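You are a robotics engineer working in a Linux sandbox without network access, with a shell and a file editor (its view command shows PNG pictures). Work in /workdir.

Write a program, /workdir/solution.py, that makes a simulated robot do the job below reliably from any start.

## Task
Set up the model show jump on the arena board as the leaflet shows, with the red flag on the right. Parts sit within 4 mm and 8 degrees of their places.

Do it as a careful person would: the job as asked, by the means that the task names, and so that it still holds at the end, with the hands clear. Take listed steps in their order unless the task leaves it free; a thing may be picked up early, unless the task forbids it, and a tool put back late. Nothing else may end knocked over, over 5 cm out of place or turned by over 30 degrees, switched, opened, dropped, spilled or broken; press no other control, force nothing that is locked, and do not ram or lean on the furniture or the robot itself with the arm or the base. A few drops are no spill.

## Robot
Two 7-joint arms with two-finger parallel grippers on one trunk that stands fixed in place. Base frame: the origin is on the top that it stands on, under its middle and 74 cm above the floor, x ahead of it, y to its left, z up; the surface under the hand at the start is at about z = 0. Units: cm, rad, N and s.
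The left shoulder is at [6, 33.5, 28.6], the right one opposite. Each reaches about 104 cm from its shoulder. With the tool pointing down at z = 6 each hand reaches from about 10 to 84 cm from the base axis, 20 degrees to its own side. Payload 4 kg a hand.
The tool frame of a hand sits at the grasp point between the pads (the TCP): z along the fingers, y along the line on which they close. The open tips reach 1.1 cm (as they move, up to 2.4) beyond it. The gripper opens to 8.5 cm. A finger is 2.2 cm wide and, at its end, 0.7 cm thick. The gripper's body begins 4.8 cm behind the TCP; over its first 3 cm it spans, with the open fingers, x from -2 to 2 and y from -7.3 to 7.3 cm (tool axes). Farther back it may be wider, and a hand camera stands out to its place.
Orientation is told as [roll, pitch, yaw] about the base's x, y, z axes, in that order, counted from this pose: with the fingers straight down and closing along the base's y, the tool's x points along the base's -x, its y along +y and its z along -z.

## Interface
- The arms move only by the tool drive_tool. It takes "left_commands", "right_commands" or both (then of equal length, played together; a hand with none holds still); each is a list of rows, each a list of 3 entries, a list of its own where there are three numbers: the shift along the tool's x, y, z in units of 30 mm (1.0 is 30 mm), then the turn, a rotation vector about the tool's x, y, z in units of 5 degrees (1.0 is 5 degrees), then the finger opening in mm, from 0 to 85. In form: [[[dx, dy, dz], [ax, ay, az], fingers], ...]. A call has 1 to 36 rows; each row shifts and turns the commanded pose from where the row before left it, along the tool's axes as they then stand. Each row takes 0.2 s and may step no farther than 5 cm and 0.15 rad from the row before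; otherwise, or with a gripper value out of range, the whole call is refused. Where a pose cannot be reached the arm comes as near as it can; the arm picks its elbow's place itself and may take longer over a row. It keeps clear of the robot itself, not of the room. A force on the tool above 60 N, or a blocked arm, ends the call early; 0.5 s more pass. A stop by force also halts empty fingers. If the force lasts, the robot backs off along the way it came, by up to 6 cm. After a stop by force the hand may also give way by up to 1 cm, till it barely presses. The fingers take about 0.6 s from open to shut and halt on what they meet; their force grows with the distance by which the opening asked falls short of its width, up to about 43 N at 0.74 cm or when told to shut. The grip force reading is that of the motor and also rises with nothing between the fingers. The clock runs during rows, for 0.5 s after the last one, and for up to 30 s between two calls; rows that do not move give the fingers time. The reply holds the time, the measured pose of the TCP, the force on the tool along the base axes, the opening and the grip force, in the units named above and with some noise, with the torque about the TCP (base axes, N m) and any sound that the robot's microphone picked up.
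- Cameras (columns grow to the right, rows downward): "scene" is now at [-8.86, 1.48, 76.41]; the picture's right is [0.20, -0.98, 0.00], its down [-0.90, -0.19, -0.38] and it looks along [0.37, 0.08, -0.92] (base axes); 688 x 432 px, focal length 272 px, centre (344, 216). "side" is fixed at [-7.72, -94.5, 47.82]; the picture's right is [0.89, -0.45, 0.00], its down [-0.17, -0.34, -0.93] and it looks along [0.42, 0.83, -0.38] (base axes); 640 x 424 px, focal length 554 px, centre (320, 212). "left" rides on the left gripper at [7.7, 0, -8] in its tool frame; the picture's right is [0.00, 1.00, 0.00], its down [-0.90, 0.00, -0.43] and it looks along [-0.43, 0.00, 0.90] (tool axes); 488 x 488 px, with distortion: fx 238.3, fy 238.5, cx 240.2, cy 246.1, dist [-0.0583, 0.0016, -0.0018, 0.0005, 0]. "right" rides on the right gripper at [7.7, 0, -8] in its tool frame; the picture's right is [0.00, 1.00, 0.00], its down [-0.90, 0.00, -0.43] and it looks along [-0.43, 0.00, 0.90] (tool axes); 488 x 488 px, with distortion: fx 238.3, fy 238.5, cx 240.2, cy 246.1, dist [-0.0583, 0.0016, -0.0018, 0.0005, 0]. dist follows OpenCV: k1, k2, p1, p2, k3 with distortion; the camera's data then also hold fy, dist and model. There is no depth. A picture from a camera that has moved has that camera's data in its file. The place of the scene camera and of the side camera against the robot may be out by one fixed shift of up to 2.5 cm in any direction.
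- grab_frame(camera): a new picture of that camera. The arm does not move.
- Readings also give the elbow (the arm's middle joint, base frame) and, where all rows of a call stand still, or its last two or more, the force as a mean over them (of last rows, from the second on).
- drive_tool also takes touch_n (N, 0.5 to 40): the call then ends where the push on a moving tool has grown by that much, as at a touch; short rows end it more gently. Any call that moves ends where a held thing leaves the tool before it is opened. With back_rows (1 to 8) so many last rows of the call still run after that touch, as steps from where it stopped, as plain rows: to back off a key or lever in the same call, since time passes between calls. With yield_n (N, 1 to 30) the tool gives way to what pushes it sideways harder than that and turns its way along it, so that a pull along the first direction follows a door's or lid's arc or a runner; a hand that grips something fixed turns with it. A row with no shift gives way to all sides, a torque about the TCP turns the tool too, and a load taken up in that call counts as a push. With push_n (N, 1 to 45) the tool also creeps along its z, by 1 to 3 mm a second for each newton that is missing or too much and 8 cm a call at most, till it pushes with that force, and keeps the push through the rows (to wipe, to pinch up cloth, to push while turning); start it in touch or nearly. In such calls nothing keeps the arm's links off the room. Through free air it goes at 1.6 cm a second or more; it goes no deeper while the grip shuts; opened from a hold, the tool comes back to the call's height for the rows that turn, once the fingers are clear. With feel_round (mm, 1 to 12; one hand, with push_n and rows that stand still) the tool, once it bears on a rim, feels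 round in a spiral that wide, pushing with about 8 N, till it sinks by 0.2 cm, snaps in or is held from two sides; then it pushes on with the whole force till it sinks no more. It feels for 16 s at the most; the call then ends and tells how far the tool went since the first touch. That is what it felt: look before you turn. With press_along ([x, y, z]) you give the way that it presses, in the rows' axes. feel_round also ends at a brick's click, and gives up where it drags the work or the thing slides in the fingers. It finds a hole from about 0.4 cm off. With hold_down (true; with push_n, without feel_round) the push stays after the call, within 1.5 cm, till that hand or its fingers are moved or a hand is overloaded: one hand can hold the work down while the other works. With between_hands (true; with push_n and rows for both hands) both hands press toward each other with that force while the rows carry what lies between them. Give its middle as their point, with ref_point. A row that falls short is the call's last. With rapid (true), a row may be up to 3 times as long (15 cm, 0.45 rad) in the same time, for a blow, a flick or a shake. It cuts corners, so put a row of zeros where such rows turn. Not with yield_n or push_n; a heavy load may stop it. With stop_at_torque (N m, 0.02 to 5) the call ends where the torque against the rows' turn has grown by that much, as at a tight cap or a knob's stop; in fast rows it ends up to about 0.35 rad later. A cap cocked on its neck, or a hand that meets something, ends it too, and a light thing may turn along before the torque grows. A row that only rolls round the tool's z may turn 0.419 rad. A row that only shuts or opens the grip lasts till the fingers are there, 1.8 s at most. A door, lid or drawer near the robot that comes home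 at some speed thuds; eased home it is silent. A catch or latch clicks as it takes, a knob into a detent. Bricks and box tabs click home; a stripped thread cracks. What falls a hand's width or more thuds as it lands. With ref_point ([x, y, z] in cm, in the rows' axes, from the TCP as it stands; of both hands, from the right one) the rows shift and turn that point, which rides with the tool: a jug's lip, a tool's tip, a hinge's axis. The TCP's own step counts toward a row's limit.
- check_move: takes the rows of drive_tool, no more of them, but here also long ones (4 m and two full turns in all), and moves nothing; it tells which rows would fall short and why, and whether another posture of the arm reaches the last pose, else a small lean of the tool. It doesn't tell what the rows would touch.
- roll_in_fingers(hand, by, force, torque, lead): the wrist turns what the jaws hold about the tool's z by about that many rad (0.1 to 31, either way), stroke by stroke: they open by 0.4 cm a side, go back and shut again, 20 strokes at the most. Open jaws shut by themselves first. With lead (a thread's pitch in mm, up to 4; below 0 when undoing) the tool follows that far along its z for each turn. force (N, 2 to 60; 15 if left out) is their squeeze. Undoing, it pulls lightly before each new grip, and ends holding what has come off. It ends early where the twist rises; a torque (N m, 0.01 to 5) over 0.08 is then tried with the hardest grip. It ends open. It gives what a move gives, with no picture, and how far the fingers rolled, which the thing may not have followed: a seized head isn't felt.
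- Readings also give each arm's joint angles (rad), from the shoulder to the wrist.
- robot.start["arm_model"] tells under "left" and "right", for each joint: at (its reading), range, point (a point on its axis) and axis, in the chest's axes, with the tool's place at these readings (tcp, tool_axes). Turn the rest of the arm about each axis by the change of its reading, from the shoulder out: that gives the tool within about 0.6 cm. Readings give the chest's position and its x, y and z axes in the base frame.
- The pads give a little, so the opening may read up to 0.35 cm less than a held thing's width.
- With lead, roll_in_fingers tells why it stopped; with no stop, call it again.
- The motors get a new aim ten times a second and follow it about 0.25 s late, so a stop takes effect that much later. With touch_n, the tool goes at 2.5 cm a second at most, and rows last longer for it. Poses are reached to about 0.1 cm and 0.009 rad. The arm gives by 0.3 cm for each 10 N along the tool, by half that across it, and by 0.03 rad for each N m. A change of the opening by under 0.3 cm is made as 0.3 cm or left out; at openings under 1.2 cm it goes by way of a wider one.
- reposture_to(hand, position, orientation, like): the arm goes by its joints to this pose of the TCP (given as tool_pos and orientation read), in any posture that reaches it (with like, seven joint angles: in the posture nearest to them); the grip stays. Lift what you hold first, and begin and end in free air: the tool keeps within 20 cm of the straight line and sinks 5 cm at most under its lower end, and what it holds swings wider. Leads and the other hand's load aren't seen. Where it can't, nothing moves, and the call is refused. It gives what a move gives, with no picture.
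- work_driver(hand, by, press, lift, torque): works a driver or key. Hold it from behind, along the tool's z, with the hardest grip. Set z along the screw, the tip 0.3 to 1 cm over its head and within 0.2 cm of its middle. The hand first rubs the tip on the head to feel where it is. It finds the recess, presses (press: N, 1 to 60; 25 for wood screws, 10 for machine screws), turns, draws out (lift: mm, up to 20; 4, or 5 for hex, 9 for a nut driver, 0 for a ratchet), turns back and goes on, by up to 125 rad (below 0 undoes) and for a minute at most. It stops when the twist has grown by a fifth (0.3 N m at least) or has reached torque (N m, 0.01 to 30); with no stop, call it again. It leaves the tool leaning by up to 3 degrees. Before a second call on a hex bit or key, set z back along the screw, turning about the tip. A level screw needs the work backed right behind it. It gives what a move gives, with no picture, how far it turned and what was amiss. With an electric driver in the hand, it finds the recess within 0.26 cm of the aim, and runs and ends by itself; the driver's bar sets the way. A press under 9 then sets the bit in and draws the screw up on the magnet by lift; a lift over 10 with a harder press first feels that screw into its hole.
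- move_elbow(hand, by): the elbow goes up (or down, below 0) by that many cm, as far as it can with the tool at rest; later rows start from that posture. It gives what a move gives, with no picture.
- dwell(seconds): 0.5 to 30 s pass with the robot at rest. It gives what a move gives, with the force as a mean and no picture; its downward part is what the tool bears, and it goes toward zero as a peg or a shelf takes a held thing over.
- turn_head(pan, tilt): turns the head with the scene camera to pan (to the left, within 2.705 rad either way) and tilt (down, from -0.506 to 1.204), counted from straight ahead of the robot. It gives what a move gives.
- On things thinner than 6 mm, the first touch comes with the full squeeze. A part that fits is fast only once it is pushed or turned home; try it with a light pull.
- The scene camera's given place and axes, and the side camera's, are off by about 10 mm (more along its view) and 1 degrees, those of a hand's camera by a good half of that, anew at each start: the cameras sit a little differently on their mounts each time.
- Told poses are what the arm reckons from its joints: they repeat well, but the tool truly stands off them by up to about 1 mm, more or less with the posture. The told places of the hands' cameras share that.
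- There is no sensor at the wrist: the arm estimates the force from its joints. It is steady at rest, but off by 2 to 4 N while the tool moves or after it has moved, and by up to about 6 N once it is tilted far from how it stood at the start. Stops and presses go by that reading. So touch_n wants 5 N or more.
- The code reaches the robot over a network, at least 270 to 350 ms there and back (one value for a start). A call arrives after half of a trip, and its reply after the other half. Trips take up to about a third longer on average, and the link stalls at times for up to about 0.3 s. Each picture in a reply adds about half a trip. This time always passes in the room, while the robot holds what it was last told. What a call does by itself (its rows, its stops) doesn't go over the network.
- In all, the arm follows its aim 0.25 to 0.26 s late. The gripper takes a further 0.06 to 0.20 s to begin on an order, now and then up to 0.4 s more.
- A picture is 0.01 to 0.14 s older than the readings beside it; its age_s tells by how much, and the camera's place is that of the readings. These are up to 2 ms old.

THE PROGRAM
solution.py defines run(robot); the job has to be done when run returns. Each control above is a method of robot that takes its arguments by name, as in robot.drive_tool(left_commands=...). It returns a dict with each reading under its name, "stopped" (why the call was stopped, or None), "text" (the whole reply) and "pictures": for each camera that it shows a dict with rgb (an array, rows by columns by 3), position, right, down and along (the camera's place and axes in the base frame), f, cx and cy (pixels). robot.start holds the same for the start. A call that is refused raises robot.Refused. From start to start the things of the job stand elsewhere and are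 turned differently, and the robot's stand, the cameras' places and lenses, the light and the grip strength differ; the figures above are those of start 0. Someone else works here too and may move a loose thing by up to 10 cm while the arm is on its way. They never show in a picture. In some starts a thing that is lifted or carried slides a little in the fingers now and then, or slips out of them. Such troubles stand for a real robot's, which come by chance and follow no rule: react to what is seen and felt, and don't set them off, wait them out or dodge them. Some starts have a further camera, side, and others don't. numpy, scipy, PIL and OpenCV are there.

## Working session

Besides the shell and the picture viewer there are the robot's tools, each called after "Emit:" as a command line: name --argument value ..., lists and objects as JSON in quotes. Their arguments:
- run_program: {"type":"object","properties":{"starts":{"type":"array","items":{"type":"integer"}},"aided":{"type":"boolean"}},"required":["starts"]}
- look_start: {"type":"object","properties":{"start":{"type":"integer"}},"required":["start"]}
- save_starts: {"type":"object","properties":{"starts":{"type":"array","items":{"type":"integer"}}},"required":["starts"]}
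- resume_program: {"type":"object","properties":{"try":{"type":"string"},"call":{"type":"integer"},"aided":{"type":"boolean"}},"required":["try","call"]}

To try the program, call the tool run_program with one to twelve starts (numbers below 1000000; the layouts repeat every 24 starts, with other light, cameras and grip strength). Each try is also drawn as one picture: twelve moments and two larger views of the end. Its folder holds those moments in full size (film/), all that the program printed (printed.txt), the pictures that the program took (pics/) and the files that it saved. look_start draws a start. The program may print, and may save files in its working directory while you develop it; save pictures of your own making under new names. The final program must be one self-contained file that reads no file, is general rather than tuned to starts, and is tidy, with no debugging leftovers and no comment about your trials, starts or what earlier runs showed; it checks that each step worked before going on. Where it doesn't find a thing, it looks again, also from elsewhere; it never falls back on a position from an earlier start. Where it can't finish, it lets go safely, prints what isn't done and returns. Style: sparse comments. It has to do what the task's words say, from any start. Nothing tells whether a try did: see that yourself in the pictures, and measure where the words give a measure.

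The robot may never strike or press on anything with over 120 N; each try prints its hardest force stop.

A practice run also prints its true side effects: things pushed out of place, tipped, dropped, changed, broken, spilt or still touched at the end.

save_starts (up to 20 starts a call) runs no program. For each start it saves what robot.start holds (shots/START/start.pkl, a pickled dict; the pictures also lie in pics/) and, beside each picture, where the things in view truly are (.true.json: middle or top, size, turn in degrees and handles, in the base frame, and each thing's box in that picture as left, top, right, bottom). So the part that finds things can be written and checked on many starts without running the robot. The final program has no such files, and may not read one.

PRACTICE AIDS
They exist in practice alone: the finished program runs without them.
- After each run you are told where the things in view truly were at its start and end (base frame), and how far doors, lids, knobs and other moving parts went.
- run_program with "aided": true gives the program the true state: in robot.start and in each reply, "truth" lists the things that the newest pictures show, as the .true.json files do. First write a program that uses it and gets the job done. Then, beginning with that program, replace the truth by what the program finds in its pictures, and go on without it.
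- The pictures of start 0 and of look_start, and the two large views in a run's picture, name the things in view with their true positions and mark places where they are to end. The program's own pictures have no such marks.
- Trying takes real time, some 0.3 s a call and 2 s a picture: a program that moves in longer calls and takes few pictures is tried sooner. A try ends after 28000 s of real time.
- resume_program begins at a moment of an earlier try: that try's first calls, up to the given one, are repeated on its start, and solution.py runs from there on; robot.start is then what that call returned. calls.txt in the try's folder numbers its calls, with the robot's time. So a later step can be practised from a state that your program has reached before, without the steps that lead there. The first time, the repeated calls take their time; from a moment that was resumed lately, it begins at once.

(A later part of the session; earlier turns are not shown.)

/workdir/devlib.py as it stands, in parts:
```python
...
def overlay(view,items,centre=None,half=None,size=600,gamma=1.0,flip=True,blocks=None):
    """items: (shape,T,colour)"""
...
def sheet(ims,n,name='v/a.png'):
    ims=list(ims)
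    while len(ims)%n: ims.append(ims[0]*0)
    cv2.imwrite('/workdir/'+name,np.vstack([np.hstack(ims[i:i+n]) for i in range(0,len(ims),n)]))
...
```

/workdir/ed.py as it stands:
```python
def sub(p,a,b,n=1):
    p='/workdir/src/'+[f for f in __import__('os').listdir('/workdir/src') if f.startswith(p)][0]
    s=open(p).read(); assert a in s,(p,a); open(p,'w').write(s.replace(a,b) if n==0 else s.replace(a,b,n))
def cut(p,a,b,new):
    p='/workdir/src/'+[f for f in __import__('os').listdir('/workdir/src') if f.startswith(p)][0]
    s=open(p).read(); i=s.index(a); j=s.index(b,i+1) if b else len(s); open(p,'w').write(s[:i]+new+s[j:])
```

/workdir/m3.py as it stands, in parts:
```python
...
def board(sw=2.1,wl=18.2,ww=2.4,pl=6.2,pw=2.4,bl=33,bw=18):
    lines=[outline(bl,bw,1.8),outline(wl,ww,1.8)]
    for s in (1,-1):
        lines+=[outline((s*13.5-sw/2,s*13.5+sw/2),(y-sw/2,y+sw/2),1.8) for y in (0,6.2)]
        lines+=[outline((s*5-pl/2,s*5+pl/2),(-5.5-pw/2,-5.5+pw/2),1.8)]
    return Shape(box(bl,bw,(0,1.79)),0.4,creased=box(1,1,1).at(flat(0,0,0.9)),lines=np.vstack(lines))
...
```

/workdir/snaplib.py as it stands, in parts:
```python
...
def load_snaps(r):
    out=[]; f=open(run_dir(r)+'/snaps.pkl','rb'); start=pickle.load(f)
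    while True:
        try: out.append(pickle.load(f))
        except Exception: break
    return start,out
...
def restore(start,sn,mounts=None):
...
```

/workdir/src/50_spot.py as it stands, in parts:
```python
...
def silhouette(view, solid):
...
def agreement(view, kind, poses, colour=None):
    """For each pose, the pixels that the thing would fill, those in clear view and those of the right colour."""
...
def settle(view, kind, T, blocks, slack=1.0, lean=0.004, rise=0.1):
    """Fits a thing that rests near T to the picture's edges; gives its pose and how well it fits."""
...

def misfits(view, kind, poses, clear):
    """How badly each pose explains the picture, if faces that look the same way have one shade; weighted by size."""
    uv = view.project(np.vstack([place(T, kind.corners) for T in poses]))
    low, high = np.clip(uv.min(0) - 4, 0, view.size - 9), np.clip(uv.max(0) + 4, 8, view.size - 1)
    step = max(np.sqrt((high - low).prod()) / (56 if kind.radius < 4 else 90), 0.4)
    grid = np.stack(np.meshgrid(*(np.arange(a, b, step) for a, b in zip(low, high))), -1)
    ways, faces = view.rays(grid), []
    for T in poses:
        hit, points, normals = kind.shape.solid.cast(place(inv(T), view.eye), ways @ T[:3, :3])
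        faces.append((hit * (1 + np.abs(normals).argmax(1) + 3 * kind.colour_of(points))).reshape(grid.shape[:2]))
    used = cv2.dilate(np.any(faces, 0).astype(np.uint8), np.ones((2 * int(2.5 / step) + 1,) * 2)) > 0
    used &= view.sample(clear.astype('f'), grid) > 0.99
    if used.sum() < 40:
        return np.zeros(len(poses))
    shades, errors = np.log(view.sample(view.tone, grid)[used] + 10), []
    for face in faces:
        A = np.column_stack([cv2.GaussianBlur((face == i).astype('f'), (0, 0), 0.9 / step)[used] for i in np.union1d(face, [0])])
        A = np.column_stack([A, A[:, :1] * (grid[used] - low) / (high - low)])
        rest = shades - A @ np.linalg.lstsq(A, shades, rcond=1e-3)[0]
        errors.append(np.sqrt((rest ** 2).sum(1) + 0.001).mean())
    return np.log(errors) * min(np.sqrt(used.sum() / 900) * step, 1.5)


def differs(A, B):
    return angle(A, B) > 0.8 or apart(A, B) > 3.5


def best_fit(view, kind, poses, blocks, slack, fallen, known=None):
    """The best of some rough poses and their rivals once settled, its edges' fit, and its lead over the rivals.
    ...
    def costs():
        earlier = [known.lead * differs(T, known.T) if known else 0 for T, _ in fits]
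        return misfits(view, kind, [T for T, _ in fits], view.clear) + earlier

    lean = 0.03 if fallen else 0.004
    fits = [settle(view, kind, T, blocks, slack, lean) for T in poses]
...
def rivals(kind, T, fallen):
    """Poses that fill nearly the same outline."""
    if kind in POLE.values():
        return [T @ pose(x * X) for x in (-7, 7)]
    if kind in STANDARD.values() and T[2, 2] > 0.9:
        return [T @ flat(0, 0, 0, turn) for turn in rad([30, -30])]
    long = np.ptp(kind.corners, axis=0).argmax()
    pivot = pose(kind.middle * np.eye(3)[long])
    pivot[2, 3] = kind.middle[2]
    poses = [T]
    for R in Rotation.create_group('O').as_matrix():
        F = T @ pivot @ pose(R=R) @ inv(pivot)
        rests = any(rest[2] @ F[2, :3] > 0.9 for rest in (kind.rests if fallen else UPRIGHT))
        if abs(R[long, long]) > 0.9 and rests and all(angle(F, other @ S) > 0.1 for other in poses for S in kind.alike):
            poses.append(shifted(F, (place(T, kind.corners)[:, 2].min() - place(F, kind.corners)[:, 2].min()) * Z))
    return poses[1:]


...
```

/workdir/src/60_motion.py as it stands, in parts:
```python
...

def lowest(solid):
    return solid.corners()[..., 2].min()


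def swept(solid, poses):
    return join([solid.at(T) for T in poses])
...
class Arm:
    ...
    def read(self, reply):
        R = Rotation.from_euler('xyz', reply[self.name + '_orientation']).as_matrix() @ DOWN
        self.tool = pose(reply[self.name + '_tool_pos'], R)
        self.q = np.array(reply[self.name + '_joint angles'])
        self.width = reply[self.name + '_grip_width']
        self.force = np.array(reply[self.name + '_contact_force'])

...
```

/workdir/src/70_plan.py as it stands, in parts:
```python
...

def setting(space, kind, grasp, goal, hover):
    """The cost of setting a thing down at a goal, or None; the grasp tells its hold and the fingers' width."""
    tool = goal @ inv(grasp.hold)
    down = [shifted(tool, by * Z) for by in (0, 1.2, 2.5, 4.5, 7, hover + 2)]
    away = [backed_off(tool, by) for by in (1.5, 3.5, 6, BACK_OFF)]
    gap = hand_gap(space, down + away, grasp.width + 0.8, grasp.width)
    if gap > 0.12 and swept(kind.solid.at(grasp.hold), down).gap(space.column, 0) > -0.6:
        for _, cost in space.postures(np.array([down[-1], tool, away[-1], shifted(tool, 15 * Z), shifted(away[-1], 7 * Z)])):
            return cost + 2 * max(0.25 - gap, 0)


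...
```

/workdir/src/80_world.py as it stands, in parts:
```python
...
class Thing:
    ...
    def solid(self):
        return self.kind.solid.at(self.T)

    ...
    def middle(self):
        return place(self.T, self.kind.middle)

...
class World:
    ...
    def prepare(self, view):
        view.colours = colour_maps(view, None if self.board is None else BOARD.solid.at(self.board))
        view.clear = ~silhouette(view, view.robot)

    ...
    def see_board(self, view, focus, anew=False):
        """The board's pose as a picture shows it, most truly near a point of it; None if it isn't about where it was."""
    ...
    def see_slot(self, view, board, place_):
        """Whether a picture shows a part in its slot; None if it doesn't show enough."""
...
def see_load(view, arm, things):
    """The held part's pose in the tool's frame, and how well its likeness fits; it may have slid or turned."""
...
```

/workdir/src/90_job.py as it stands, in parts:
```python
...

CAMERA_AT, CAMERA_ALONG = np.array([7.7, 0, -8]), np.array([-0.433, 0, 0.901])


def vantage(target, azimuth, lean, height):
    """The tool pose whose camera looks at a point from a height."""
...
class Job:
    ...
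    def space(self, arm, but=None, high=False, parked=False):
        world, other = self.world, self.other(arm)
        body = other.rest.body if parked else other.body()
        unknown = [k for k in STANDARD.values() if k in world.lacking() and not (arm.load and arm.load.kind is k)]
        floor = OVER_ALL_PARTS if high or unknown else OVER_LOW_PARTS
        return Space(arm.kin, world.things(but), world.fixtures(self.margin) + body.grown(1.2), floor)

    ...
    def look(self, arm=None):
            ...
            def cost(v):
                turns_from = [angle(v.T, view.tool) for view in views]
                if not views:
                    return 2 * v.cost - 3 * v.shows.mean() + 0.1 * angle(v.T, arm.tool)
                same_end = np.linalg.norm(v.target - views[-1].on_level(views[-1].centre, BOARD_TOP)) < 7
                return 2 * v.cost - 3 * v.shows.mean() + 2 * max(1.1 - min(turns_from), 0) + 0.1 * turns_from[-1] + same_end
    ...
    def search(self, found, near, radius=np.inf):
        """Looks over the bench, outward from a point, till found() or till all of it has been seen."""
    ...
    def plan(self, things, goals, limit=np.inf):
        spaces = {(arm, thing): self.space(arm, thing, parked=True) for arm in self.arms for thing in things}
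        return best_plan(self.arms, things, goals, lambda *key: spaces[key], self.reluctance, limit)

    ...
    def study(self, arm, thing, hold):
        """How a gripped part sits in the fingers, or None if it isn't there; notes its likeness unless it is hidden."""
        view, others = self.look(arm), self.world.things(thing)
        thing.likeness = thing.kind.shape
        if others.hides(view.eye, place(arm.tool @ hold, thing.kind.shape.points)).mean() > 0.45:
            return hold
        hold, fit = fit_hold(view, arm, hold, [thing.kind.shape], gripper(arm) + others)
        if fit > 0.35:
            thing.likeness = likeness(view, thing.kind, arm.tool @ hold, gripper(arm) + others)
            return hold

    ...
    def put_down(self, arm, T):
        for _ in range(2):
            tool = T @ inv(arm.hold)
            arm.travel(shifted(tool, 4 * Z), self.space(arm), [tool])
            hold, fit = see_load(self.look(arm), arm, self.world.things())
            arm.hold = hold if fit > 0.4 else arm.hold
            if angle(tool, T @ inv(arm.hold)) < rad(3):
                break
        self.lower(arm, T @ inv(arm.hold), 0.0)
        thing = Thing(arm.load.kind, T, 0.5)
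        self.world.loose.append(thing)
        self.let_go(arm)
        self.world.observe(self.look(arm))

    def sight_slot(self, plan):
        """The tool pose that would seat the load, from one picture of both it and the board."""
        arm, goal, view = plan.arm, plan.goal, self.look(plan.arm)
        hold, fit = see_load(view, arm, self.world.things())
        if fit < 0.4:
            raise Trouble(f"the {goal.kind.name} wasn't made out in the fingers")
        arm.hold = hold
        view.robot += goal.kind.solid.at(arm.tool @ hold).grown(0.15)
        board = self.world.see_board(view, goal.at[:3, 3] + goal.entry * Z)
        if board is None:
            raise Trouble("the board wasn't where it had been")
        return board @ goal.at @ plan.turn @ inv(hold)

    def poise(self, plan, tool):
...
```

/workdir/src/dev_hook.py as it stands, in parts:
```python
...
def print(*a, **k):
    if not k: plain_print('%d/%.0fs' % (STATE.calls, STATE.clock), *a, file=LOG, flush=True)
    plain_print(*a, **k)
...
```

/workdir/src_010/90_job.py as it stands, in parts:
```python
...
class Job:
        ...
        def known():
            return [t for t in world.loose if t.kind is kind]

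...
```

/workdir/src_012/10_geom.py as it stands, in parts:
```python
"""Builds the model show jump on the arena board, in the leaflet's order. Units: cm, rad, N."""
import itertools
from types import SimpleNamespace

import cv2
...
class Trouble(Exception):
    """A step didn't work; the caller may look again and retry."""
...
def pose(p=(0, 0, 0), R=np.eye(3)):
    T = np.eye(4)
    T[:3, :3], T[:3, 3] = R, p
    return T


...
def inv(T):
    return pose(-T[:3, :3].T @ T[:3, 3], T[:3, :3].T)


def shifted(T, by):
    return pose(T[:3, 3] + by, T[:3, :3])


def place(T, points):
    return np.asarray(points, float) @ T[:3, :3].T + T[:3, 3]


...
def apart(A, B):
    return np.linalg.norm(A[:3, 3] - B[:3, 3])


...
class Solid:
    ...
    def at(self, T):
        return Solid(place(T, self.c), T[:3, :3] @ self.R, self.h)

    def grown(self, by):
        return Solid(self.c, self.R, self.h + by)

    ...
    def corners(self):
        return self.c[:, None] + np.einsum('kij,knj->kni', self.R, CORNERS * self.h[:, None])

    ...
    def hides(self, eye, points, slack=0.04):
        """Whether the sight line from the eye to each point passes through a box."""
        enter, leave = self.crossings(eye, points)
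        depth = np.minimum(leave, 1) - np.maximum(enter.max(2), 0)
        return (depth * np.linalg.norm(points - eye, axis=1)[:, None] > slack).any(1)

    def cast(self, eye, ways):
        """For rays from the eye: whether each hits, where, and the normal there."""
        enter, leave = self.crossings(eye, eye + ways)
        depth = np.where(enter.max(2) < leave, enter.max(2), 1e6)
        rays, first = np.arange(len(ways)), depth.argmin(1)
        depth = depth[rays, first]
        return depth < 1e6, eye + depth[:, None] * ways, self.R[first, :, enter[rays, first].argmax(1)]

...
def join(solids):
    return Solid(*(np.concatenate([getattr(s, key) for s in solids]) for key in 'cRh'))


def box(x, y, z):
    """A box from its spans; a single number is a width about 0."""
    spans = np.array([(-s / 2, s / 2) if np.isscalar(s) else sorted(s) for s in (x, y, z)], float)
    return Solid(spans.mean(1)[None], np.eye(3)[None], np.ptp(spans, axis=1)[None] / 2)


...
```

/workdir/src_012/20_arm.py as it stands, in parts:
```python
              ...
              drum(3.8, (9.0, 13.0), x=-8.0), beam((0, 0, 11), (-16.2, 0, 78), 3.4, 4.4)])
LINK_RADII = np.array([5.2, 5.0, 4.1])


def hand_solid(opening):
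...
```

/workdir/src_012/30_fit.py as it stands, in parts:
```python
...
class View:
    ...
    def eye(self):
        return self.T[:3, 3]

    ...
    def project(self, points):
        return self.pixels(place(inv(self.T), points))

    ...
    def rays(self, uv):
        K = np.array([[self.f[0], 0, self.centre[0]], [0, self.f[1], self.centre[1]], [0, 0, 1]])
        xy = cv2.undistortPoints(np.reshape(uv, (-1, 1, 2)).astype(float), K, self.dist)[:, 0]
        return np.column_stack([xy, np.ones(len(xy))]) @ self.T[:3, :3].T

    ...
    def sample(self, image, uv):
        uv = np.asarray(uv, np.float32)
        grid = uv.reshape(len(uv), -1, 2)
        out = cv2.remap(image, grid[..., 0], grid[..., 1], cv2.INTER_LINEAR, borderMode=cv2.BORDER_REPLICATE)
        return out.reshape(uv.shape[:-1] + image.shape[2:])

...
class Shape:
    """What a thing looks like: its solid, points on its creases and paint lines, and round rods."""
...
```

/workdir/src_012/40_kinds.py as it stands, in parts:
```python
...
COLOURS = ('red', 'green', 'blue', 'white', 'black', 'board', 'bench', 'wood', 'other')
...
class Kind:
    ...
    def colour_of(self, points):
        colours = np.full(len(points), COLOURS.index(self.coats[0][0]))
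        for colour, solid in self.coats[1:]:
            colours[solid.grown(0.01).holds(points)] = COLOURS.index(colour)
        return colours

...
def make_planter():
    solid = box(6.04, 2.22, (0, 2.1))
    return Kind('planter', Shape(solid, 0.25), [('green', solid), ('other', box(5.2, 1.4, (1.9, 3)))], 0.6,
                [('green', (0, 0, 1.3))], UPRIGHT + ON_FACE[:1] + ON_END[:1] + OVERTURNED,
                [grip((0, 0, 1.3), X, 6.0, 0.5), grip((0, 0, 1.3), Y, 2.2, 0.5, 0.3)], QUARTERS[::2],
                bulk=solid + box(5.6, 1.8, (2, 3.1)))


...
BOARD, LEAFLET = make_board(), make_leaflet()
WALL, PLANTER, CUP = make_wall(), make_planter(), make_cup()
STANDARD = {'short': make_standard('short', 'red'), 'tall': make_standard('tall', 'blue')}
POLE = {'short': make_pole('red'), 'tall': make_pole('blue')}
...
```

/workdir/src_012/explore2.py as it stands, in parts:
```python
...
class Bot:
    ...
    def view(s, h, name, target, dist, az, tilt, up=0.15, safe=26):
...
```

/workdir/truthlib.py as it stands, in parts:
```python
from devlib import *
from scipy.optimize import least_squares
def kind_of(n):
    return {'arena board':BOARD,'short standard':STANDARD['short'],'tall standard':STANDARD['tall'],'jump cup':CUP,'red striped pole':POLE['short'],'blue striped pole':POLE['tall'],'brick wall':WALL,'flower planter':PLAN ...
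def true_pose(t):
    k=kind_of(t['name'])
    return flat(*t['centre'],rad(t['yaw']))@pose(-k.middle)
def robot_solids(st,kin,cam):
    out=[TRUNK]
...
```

View /workdir/v/a.png

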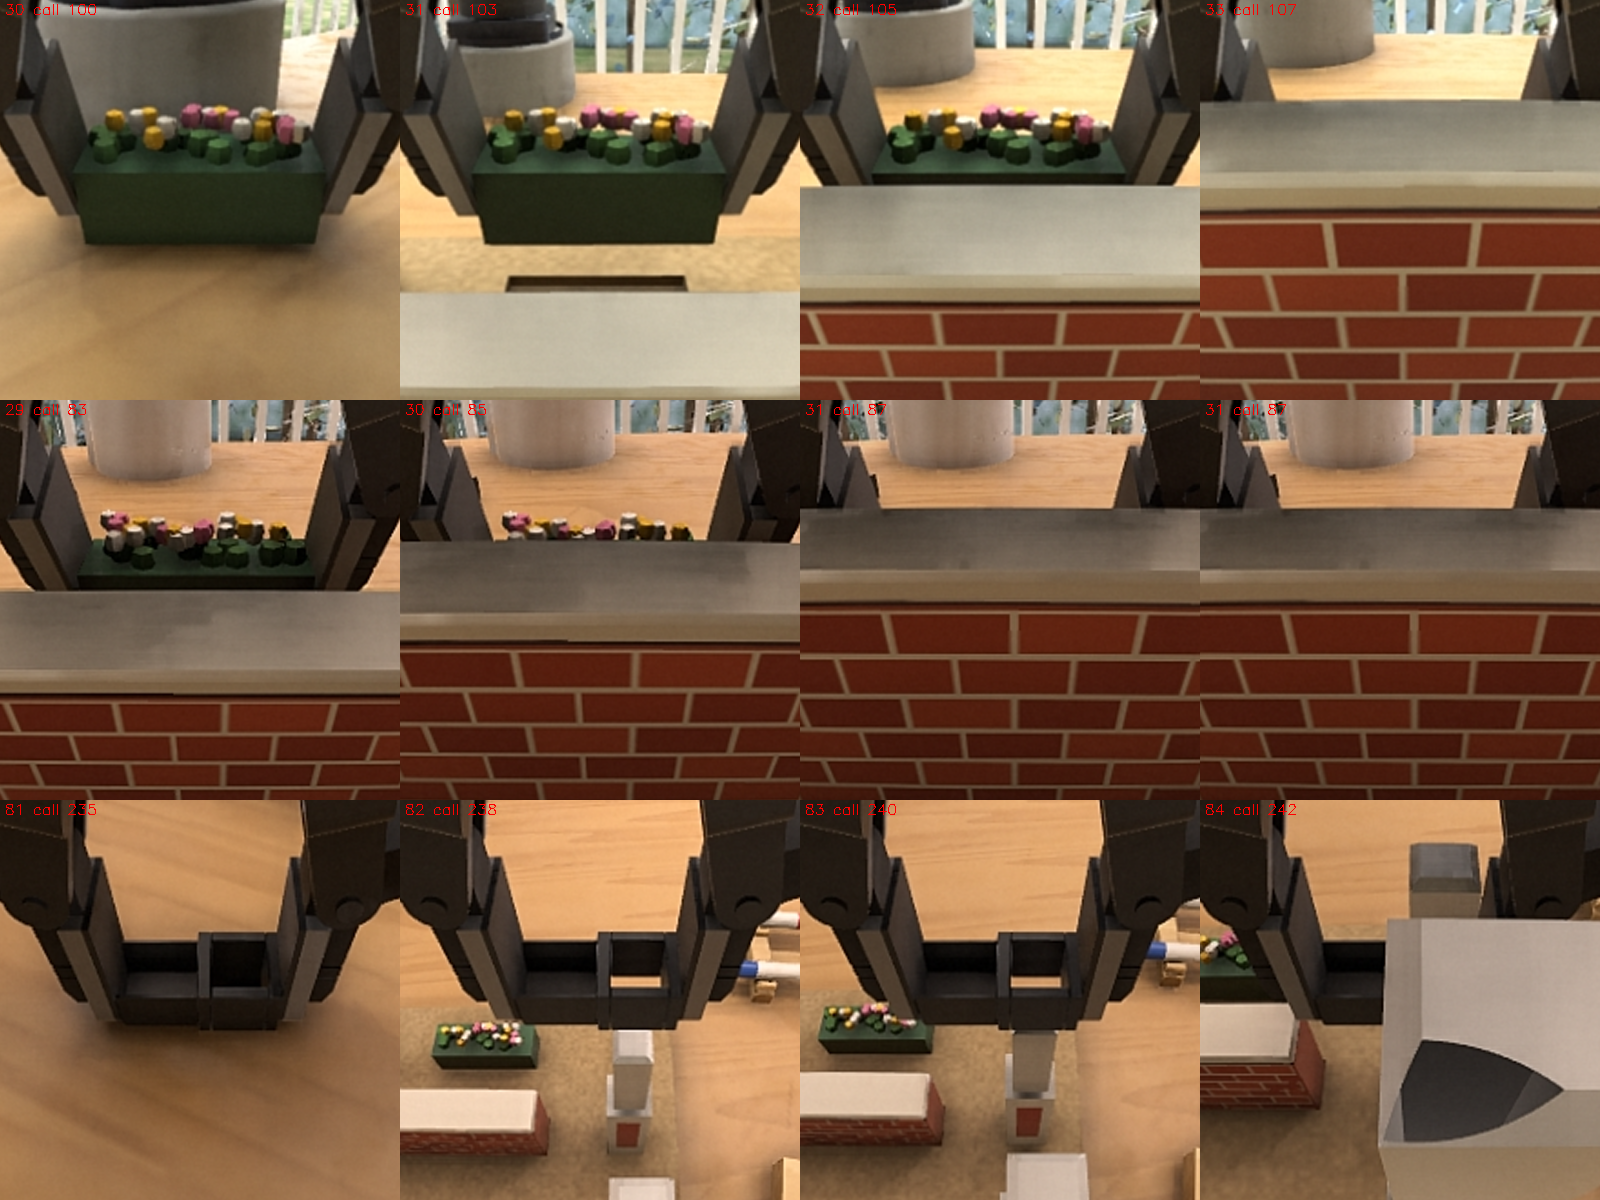

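```bash
cd /workdir && export OMP_NUM_THREADS=1 && cp -r src src_013 && cat ed.py && python - <<'E'
from ed import *
sub('20', "LINK_RADII = np.array([5.2, 5.0, 4.1])\n", "LINK_RADII = np.array([5.2, 5.0, 4.1])\nCAMERA_AT, CAMERA_ALONG = np.array([7.7, 0, -8]), np.array([-0.433, 0, 0.901])\n")
sub('90', "CAMERA_AT, CAMERA_ALONG = np.array([7.7, 0, -8]), np.array([-0.433, 0, 0.901])\n\n\n", "")
sub('70', '''def setting(space, kind, grasp, goal, hover):''', '''def hidden(kind, tool, hold, things):
    """The share of a held thing that others hide from the hand's camera."""
    return things.hides(place(tool, CAMERA_AT), place(tool @ hold, kind.shape.points[::3])).mean()


def setting(space, kind, grasp, goal, hover):''')
sub('70', "            return cost + 2 * max(0.25 - gap, 0)\n", "            return cost + 2 * max(0.25 - gap, 0) + 2 * max(hidden(kind, shifted(tool, 0.5 * Z), grasp.hold, space.things) - 0.3, 0)\n")
sub('90', "        if others.hides(view.eye, place(arm.tool @ hold, thing.kind.shape.points)).mean() > 0.45:\n", "        if hidden(thing.kind, arm.tool, hold, others) > 0.45:\n")
sub('90', '''        hold, fit = see_load(view, arm, self.world.things())
        if fit < 0.4:
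            raise Trouble(f"the {goal.kind.name} wasn't made out in the fingers")
        arm.hold = hold
        view.robot += goal.kind.solid.at(arm.tool @ hold).grown(0.15)
''', '''        self.check_hold(arm, view)
        view.robot += goal.kind.solid.at(arm.tool @ arm.hold).grown(0.15)
''')
sub('90', "        return board @ goal.at @ plan.turn @ inv(hold)\n", "        return board @ goal.at @ plan.turn @ inv(arm.hold)\n")
sub('90', '''    def sight_slot(self, plan):''', '''    def check_hold(self, arm, view):
        things = self.world.things()
        hold, fit = see_load(view, arm, things)
        covered = hidden(arm.load.kind, arm.tool, arm.hold, things)
        if fit > 0.4 and covered < 0.7:
            arm.hold = hold
        elif covered < 0.45:
            raise Trouble(f"the {arm.load.kind.name} wasn't made out in the fingers")

    def sight_slot(self, plan):''')
E
cat > h9.py <<'E'
from snaplib import *
import re
# hidden share and see_load score over all sight_slot pictures
for d in sys.argv[1:]:
    start,S=load_snaps(d); L=open(d+'/log.txt').read()
    for i,sn in enumerate(S):
        if sn['where'][-1]!='sight_slot': continue
        job,arm,v=restore(start,sn)
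        m=re.search(r'PIC %d .*\n.*?score ([\d.]+)'%i,L)
        h=hidden(arm.load.kind,arm.tool,arm.hold,job.world.things())
        if h>0.3 or float(m[1])<0.6: print(d[-11:],i,arm.load.kind.name,'hid %.2f'%h,m[1])
E
python h9.py runs/018_start47 runs/018_start36 runs/018_start26 | awk '{printf "%s %s %s %s %s %s | ", $2,$3,$4,$5,$6,$7} NR%5==0{print ""}'
```

```text
def sub(p,a,b,n=1):
    p='/workdir/src/'+[f for f in __import__('os').listdir('/workdir/src') if f.startswith(p)][0]
    s=open(p).read(); assert a in s,(p,a); open(p,'w').write(s.replace(a,b) if n==0 else s.replace(a,b,n))
def cut(p,a,b,new):
    p='/workdir/src/'+[f for f in __import__('os').listdir('/workdir/src') if f.startswith(p)][0]
    s=open(p).read(); i=s.index(a); j=s.index(b,i+1) if b else len(s); open(p,'w').write(s[:i]+new+s[j:])
22 planter hid 0.43 0.81  | 27 planter hid 0.54 0.82  | 28 planter hid 1.00 0.64  | 29 planter hid 0.54 0.84  | 30 planter hid 1.00 0.54  | 
31 planter hid 1.00 0.00  | 39 planter hid 0.39 0.79  | 41 planter hid 0.39 0.76  | 42 planter hid 0.43 0.75  | 64 tall standard hid 0.00 0.59 | 
66 tall standard hid 0.08 0.59 | 70 cup hid 0.00 0.50  | 71 cup hid 0.00 0.52  | 72 cup hid 0.16 0.50  | 78 cup hid 0.33 0.58  | 
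84 cup hid 0.35 0.38  | 90 cup hid 0.35 0.64  | 96 cup hid 0.32 0.86  | 119 white flag hid 0.00 0.57 | 120 white flag hid 0.05 0.56 | 
24 planter hid 0.39 0.85  | 26 planter hid 0.39 0.84  | 27 planter hid 0.46 0.79  | 32 planter hid 0.54 0.79  | 33 planter hid 1.00 0.00  | 
41 planter hid 0.43 0.69  | 59 tall standard hid 0.08 0.56 | 71 cup hid 0.34 0.66  | 111 white flag hid 0.00 0.52 | 33 planter hid 0.43 0.81  | 
42 planter hid 0.39 0.86  | 44 planter hid 0.39 0.85  | 45 planter hid 0.43 0.84  | 55 short standard hid 0.00 0.59 | 119 white flag hid 0.00 0.57 | 
120 white flag hid 0.00 0.56 | 121 white flag hid 0.05 0.56 | 
```

```bash
cd /workdir && export OMP_NUM_THREADS=1 && python - <<'E'
from ed import *
sub('90', "        elif covered < 0.45:\n", "        elif fit < 0.3 and covered < 0.25:\n")
sub('90', '''            hold, fit = see_load(self.look(arm), arm, self.world.things())
            arm.hold = hold if fit > 0.4 else arm.hold
''', '''            with suppress(Trouble):
                self.check_hold(arm, self.look(arm))
''')
sub('10', "import itertools\n", "import itertools\nfrom contextlib import suppress\n")
# ragged flowers in the shading model
cut('50', 'def misfits(', 'def differs(', '''def misfits(view, kind, poses, clear):
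    """How badly each pose explains the picture, if faces that look the same way have one shade; weighted by size.

    Where a pose puts flowers, any shades will do, at a fixed cost.
    """
    uv = view.project(np.vstack([place(T, kind.corners) for T in poses]))
    low, high = np.clip(uv.min(0) - 4, 0, view.size - 9), np.clip(uv.max(0) + 4, 8, view.size - 1)
    step = max(np.sqrt((high - low).prod()) / (56 if kind.radius < 4 else 90), 0.4)
    grid = np.stack(np.meshgrid(*(np.arange(a, b, step) for a, b in zip(low, high))), -1)
    ways, faces = view.rays(grid), []
    for T in poses:
        hit, points, normals = (kind.solid if kind is PLANTER else kind.shape.solid).cast(place(inv(T), view.eye), ways @ T[:3, :3])
        faces.append((hit * (1 + np.abs(normals).argmax(1) + 3 * kind.colour_of(points))).reshape(grid.shape[:2]))
    used = cv2.dilate(np.any(faces, 0).astype(np.uint8), np.ones((2 * int(2.5 / step) + 1,) * 2)) > 0
    used &= view.sample(clear.astype('f'), grid) > 0.99
    if used.sum() < 40:
        return np.zeros(len(poses))
    shades, errors = np.log(view.sample(view.tone, grid)[used] + 10), []
    for face in faces:
        A = np.column_stack([cv2.GaussianBlur((face == i).astype('f'), (0, 0), 0.9 / step)[used] for i in np.union1d(face, [0])])
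        A = np.column_stack([A, A[:, :1] * (grid[used] - low) / (high - low)])
        rest = shades - A @ np.linalg.lstsq(A, shades, rcond=1e-3)[0]
        error = np.sqrt((rest ** 2).sum(1) + 0.001)
        errors.append(np.where(face[used] > 3 * COLOURS.index('other'), 0.25, error).mean())
    return np.log(errors) * min(np.sqrt(used.sum() / 900) * step, 1.5)


''')
sub('40', "('other', box(5.2, 1.4, (1.9, 3)))]", "('other', box(5.6, 1.8, (1.9, 3.1)))]")
E
cat > h10.py <<'E'
from snaplib import *
# rivals' costs for planters in the given pictures
d=sys.argv[1]; start,S=load_snaps(d)
for i in map(int,sys.argv[2:]):
    job,arm,v=restore(start,S[i]); job.world.prepare(v)
    nxt=S[i+1]
    Ts=[T for k,T,e,dd in nxt['loose']+S[i]['loose'] if k=='planter']+[job.world.board@s.at for s in job.world.slots if s.kind is PLANTER and s.name in nxt['filled']]
    seen=[]
    for T in Ts:
        if any(apart(T,o)<2 for o in seen) or agreement(v,PLANTER,T)[1][0]<100: continue
        seen.append(T)
        fits=[settle(v,PLANTER,F,v.robot,0.3,0.03) for F in [T]+rivals(PLANTER,T,True)]
        c=misfits(v,PLANTER,[F for F,_ in fits],v.clear)
        print(i,T[:3,3].round(1),[(round(F[2,2]),round(float(x-c.min()),2)) for (F,s),x in zip(fits,c)])
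E
python h10.py runs/018_start26 34 35 37 38 46; python h10.py runs/018_start36 18 19 20 29
```

```text
34 [30.1 16.7  1.3] [(1, 0.0), (-1, 1.33), (0, 1.27), (0, 0.99)]
35 [ 25.9 -30.4  -0. ] [(1, 0.0), (-1, 1.15), (0, 0.85), (0, 1.01)]
37 [ 31.1 -26.2  -0.2] [(1, 0.46), (-1, 0.0), (0, 0.18), (0, 0.39)]
38 [ 31.2 -26.1  -0.1] [(1, 0.16), (-1, 0.33), (0, 0.45), (0, 0.0)]
46 [30.1 16.8  1.3] [(1, 0.0), (-1, 0.93), (0, 1.23), (0, 0.99)]
46 [22.5 23.3  1.3] [(1, 0.97), (-1, 0.72), (0, 1.37), (0, 0.0)]
18 [47.2  5.4 -0. ] [(1, 0.0), (-1, 1.1), (0, 1.02), (0, 1.07)]
19 [52.6 -2.6  0. ] [(1, 0.0), (-1, 0.83), (0, 0.8), (0, 0.68)]
19 [47.2  5.4 -0. ] [(1, 1.46), (-1, 0.0), (0, 1.17), (0, 0.6)]
20 [52.6 -2.5  0. ] [(1, 0.0), (-1, 0.86), (0, 0.96), (0, 0.76)]
29 [ 8.6 -4.6  0. ] [(1, 0.0), (-1, 1.29), (0, 0.86), (0, 1.07)]
29 [25.5 -2.9  1.3] [(1, 0.91), (-1, 0.0), (0, 1.06), (0, 1.45)]
```

```bash
cd /workdir && export OMP_NUM_THREADS=1 && cat > h11.py <<'E'
from snaplib import *
d=sys.argv[1]; start,S=load_snaps(d); ims=[]
for i in map(int,sys.argv[2:]):
    job,arm,v=restore(start,S[i]); job.world.prepare(v)
    T=[T for k,T,e,dd in S[i+1]['loose'] if k=='planter'][0]
    fits=[settle(v,PLANTER,F,v.robot,0.3,0.03) for F in [T]+rivals(PLANTER,T,True)]
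    c=misfits(v,PLANTER,[F for F,_ in fits],v.clear)
    cen=v.project(place(T,PLANTER.middle))
    for (F,s),x in zip(fits,c):
        im=overlay(v,[(Shape(PLANTER.solid,0.2),F,(0,255,255))],centre=cen,half=50,size=400)
        cv2.putText(im,'%.2f e%.2f z%.2f'%(x-c.min(),s,place(F,PLANTER.corners)[:,2].min()),(4,14),0,.5,(0,0,255)); ims.append(im)
sheet(ims,4)
E
python h11.py runs/018_start26 37 38
```

```text
(no output)
```

View /workdir/v/a.png

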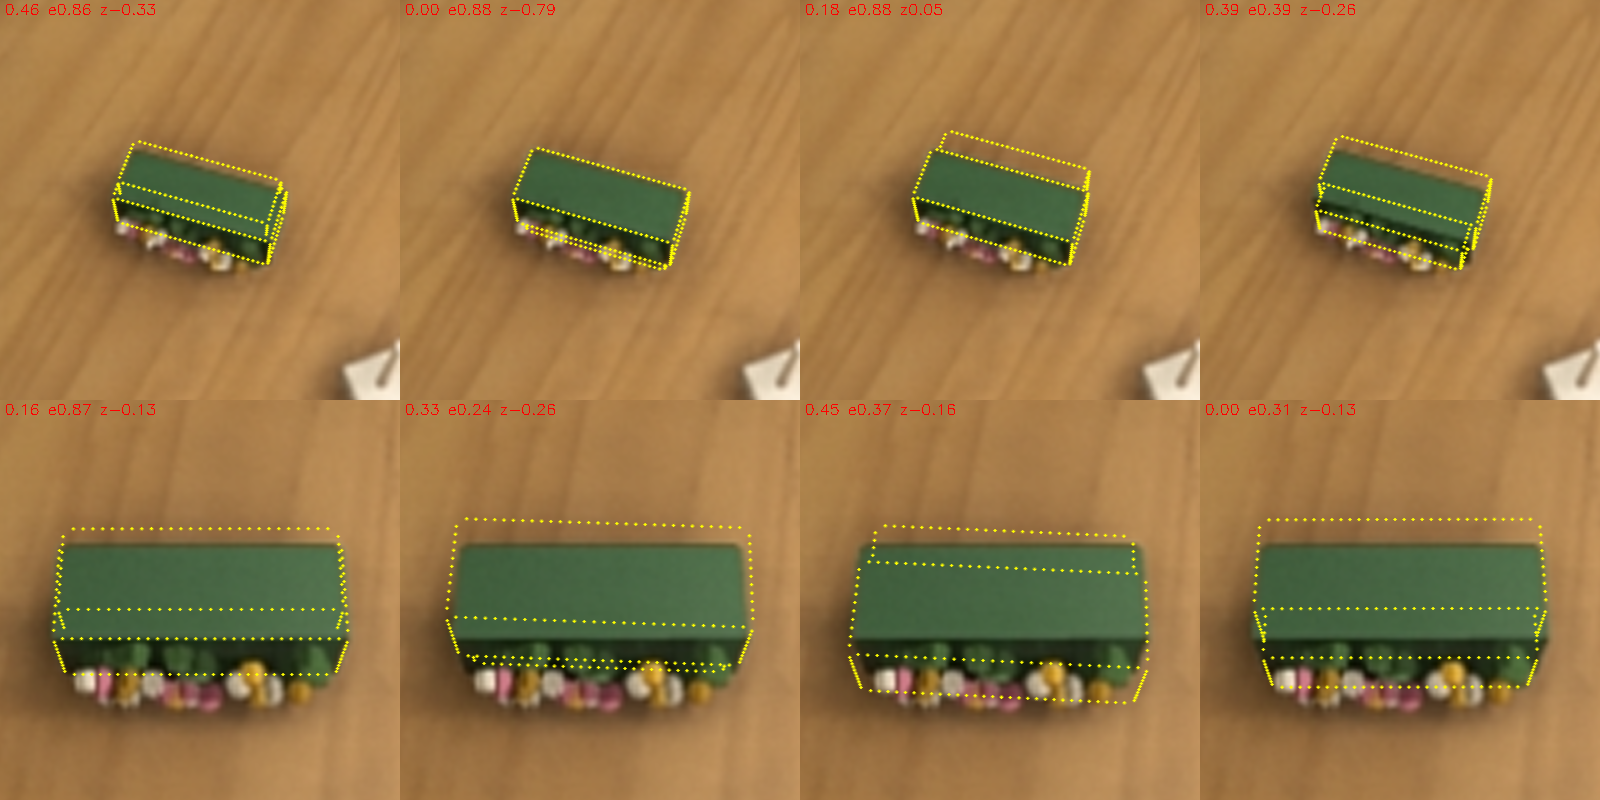

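```bash
cd /workdir && export OMP_NUM_THREADS=1 && python - <<'E'
from ed import *
sub('50', '''    pivot = pose(kind.middle * np.eye(3)[long])
    pivot[2, 3] = kind.middle[2]
''', '''    pivot = pose(kind.middle * np.eye(3)[long])
    pivot[2, 3] = kind.shape.solid.corners()[..., 2].max() / 2
''')
sub('50', '''        earlier = [known.lead * differs(T, known.T) if known else 0 for T, _ in fits]
        return misfits(view, kind, [T for T, _ in fits], view.clear) + earlier
''', '''        earlier = [known.lead * differs(T, known.T) if known else 0 for T, _ in fits]
        sunk = [max(-0.25 - view.slop - lowest(kind.solid.at(T)), 0) for T, _ in fits]
        return misfits(view, kind, [T for T, _ in fits], view.clear) + earlier + sunk
''')
sub('60', '''def lowest(solid):
    return solid.corners()[..., 2].min()


''', '')
sub('10', '''def box(x, y, z):''', '''def lowest(solid):
    return solid.corners()[..., 2].min()


def box(x, y, z):''')
sub('50', "poses.append(shifted(F, (place(T, kind.corners)[:, 2].min() - place(F, kind.corners)[:, 2].min()) * Z))", "poses.append(shifted(F, (lowest(kind.solid.at(T)) - lowest(kind.solid.at(F))) * Z))")
E
python h10.py runs/018_start26 34 35 37 38 46; grep -n "slop" src/*.py *.py | cut -c1-140
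```

```text
34 [30.1 16.7  1.3] [(1, 0.0), (-1, 1.24), (0, 0.91), (0, 0.87)]
35 [ 25.9 -30.4  -0. ] [(1, 0.0), (-1, 1.19), (0, 0.8), (0, 0.74)]
37 [ 31.1 -26.2  -0.2] [(1, 0.69), (-1, 0.24), (0, 0.41), (0, 0.0)]
38 [ 31.2 -26.1  -0.1] [(1, 0.88), (-1, 1.02), (0, 0.66), (0, 0.0)]
46 [30.1 16.8  1.3] [(1, 0.0), (-1, 0.94), (0, 1.01), (0, 1.01)]
46 [22.5 23.3  1.3] [(1, 0.77), (-1, 0.51), (0, 0.7), (0, 0.0)]
src/30_fit.py:61:        """The tone's slope at each pixel, as the entries xx, xy and yy of a tensor whose trace nears 1 on edges."""
src/30_fit.py:152:    slope = np.linalg.norm(profile[:, 2:] - profile[:, :-2], axis=2)
src/30_fit.py:153:    slope *= 10 / np.sqrt(profile.mean((1, 2)) + 15)[:, None]
src/30_fit.py:154:    before, here, after, steps = slope[:, :-2], slope[:, 1:-1], slope[:, 2:], steps[2:-2]
src/50_spot.py:147:        sunk = [max(-0.25 - view.slop - lowest(kind.solid.at(T)), 0) for T, _ in fits]
src/80_world.py:55:    return view.slop + 1.2 * (sight @ sight) / max(-sight[2], 0.4 * np.linalg.norm(sight)) / view.f[0]
src/80_world.py:160:        if view.slop < 0.5:
src/90_job.py:64:        view.slop, view.tool = (0.0, arm.tool) if arm else (0.8, None)
e1.py:9:        """The tone's slope at each pixel, as the entries xx, xy and yy of a tensor whose trace nears 1 on edges."""
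e1.py:51:    slope = np.linalg.norm(profile[:, 2:] - profile[:, :-2], axis=2)
e1.py:52:    slope *= 10 / np.sqrt(profile.mean((1, 2)) + 15)[:, None]
e1.py:53:    before, here, after, steps = slope[:, :-2], slope[:, 1:-1], slope[:, 2:], steps[2:-2]
reg.py:25:                w.loose=[Thing(k,pose(T[:3,3])@flat(*rng.normal(0,.15,2),0,rng.normal(0,.1/max(2,k.radius)))@pose(-T[:3,3])@T,2.0 
reg.py:35:                if share>0.85 and err<(0.45 if not v.slop else 1.5) or wrong or lost:
solution.py:354:        """The tone's slope at each pixel, as the entries xx, xy and yy of a tensor whose trace nears 1 on edges."""
solution.py:445:    slope = np.linalg.norm(profile[:, 2:] - profile[:, :-2], axis=2)
solution.py:446:    slope *= 10 / np.sqrt(profile.mean((1, 2)) + 15)[:, None]
solution.py:447:    before, here, after, steps = slope[:, :-2], slope[:, 1:-1], slope[:, 2:], steps[2:-2]
solution.py:1341:    return view.slop + 1.2 * (sight @ sight) / max(-sight[2], 0.4 * np.linalg.norm(sight)) / view.f[0]
solution.py:1446:        if view.slop < 0.5:
solution.py:1615:        view.slop, view.tool = (0.0, arm.tool) if arm else (0.8, None)
t10.py:10:            v=View(d['pictures'][c],SM[s,c]); v.robot=robot_solids(d,kin,c).grown(.3); v.slop=0
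```

```bash
cd /workdir && export OMP_NUM_THREADS=1 && cat > h12.py <<'E'
from snaplib import *
import collections
out=collections.defaultdict(list)
for d in sys.argv[1:]:
    start,S=load_snaps(d)
    for i,sn in enumerate(S):
        if not (sn['where'][-1]=='fit_in' or 'inspect' in sn['where']): continue
        job,arm,v=restore(start,sn); w=job.world
        new=[s for s in w.slots if s.filled and (s.name not in S[i-1]['filled'] or 'inspect' in sn['where'])]
        if not new: continue
        board=w.see_board(v,new[0].at[:3,3])
        if board is None: continue
        for s in new:
            if s.kind in STANDARD.values() or s.kind in POLE.values() or w.see_slot(v,board,s) is not True: continue
            others=join([v.robot]+[o.kind.solid.at(board@o.at) for o in w.slots if o.filled and o is not s])
            T=board@s.at
            fits=[settle(v,s.kind,F,others+BOARD.solid.at(board),0.3,0.01)[0] for F in [T]+rivals(s.kind,T,True)]
            c=misfits(v,s.kind,fits,~silhouette(v,others.grown(0.1)))
            out[s.kind.name+(' far' if 'inspect' in sn['where'] else '')].append(round(float(c[1:].min()-c[0]),2))
for k,x in out.items(): print(k,sorted(x))
E
python h12.py runs/018_start26 runs/018_start36 runs/018_start39 runs/018_start47 runs/014_start24
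```

```text
wall [-0.0, 0.0, 0.0, 0.0, 0.13]
planter [-0.78, 0.52, 0.6, 0.75, 0.75, 0.88, 0.88, 0.93, 0.96, 0.98]
cup [-0.36, -0.23, -0.11, -0.04, 0.01, 0.02, 0.05, 0.1, 0.2, 0.26, 0.34, 0.37, 0.37, 0.38, 0.38, 0.42, 0.44, 0.45, 0.45, 0.45]
red flag [0.0, 0.0, -0.0, 0.0, 0.1]
white flag [0.0, 0.0, 0.0, 0.16, 0.43]
wall far [-0.04, -0.01, 0.01, 0.13, 0.17, 0.23, 0.27]
planter far [-0.67, 0.29, 0.3, 0.33, 0.38, 0.43, 0.45, 0.48, 0.5, 0.54, 0.57, 0.64]
cup far [-0.05, -0.03, -0.03, -0.02, -0.02, -0.01, 0.0, 0.01, 0.01, 0.01, 0.01, 0.01, 0.01, 0.02, 0.02, 0.02, 0.04, 0.08, 0.09, 0.12]
red flag far [0.0, 0.22, 0.35, 1.43, 1.85]
white flag far [-0.05, 0.2, 0.42, 0.51, 0.71]
```

```bash
cd /workdir && export OMP_NUM_THREADS=1 && grep "^\(92\|93\|94\)/" runs/018_start26/log.txt | cut -c1-900; cat build.sh; cat sm.py
```

```text
92/274s     drive r <module>>take 8 [ 26.97 -29.93   8.85] y21.9 t11.8 err [ 0.01 -0.01  0.02] 0.14 w 5.98 F [1.8, -0.2, -1.8] q [0.2 0.4 0.1 2.4 0.  0.6 0.2]  
93/277s     drive r fit_in>travel 36 [ 30.74 -25.91  21.05] y46.2 t9.6 err [  8.48 -48.87   0.2 ] 176.50 w 5.0 F [1.8, -0.7, 0.6] q [ 0.3  0.1 -0.   2.1  0.1  1.1  0.4] TOUCH right joints allow a turn about the tool's z of: [3.491, -2.618] | heard: thud | stopped in row 9 (right hand): the held thing left the tool; the commanded pose is now the measured one
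93/277s Trying again: the planter slipped out of the fingers.
94/279s     drive r look_from>travel 6 [ 32.3  -18.74  24.03] y71.7 t0.1 err [-0.06  0.08  0.03] 0.22 w 8.47 F [-1.0, -1.0, -0.1] q [ 0.4  0.1 -0.1  2.   0.   1.1  0.7]  
#!/bin/sh
# build.sh [dev]
cd /workdir; cat src/[0-9]*.py > solution.py
[ "$1" = dev ] && cat src/dev_hook.py >> solution.py
[ -n "$2" ] && cat "$2" >> solution.py
python -m py_compile solution.py && wc -l solution.py
import sys,re,glob
# one line per carried part: grip fit, likeness, lowest load score, biggest hold change, standing_off series, slot checks
for a in sys.argv[1:]:
  for d in sorted(glob.glob('/workdir/runs/%s*'%a)):
    print('==',d.split('/')[-1]); cur=''; low=1; big=(0,0); last=''; looks=0
    def flush():
        global cur,low,big
        if cur: print(cur,'| low %.2f'%low,('MOVED %.2f %.1f'%big if big[0]>0.25 or big[1]>1.5 else ''))
        cur='';low=1;big=(0,0)
    for l in open(d+'/log.txt'):
        t,r=l.rstrip().split(' ',1)
        if r.startswith('choose'):
            m=re.findall(r"'([^']*)'",r); w=re.search(r"'w', ([\d.]+)",r).group(1)
            last='%s %s %s w%s t%s>%s %s'%(t,m[0],m[2][0],w,m[4].split(' t')[-1].split('.')[0],m[5].replace('the ','').replace(' standard','')[:18] if m[5]=='STAGE' else '',m[6][5:])
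        elif 'PIC' in r and r.endswith('study'): flush(); cur=last+(' looks%d'%looks if looks>2 else ''); looks=0
        elif r.startswith('observe'): looks+=1
        elif r.startswith('grip fit'): cur+=' g'+r[9:13]
        elif r.startswith('likeness'): cur+='/'+r.split()[1]
        elif r.startswith('see_load'):
            low=min(low,float(re.search(r'score ([\d.]+)',r).group(1))); v=[[abs(float(x)) for x in s.split(',')] for s in re.findall(r'\[([^\]]*)\]',r)]
            big=(max(big[0],*v[0]),max(big[1],*v[1]))
        elif r.startswith('standing_off'): cur+=' [%s %s]'%tuple(r.split()[2:5:2])
        elif r.startswith('see_slot') and 'True' not in r: cur+=' SLOT'+r[9:].split(')')[0].replace('the ','')
        elif r.startswith('see_board None'): cur+=' NOBOARD'
        elif 'since the first touch' in r: cur+=' FEEL'
        elif 'sound' in r or 'REFUSED' in r or 'passed its limit' in r or 'left the' in r: cur+=' !'+t+r[-120:]
        elif r.startswith(('Trying','Stopping','Not done','sim ','While','The jump')): flush(); print('   ',t,r[:150])
    flush()
```

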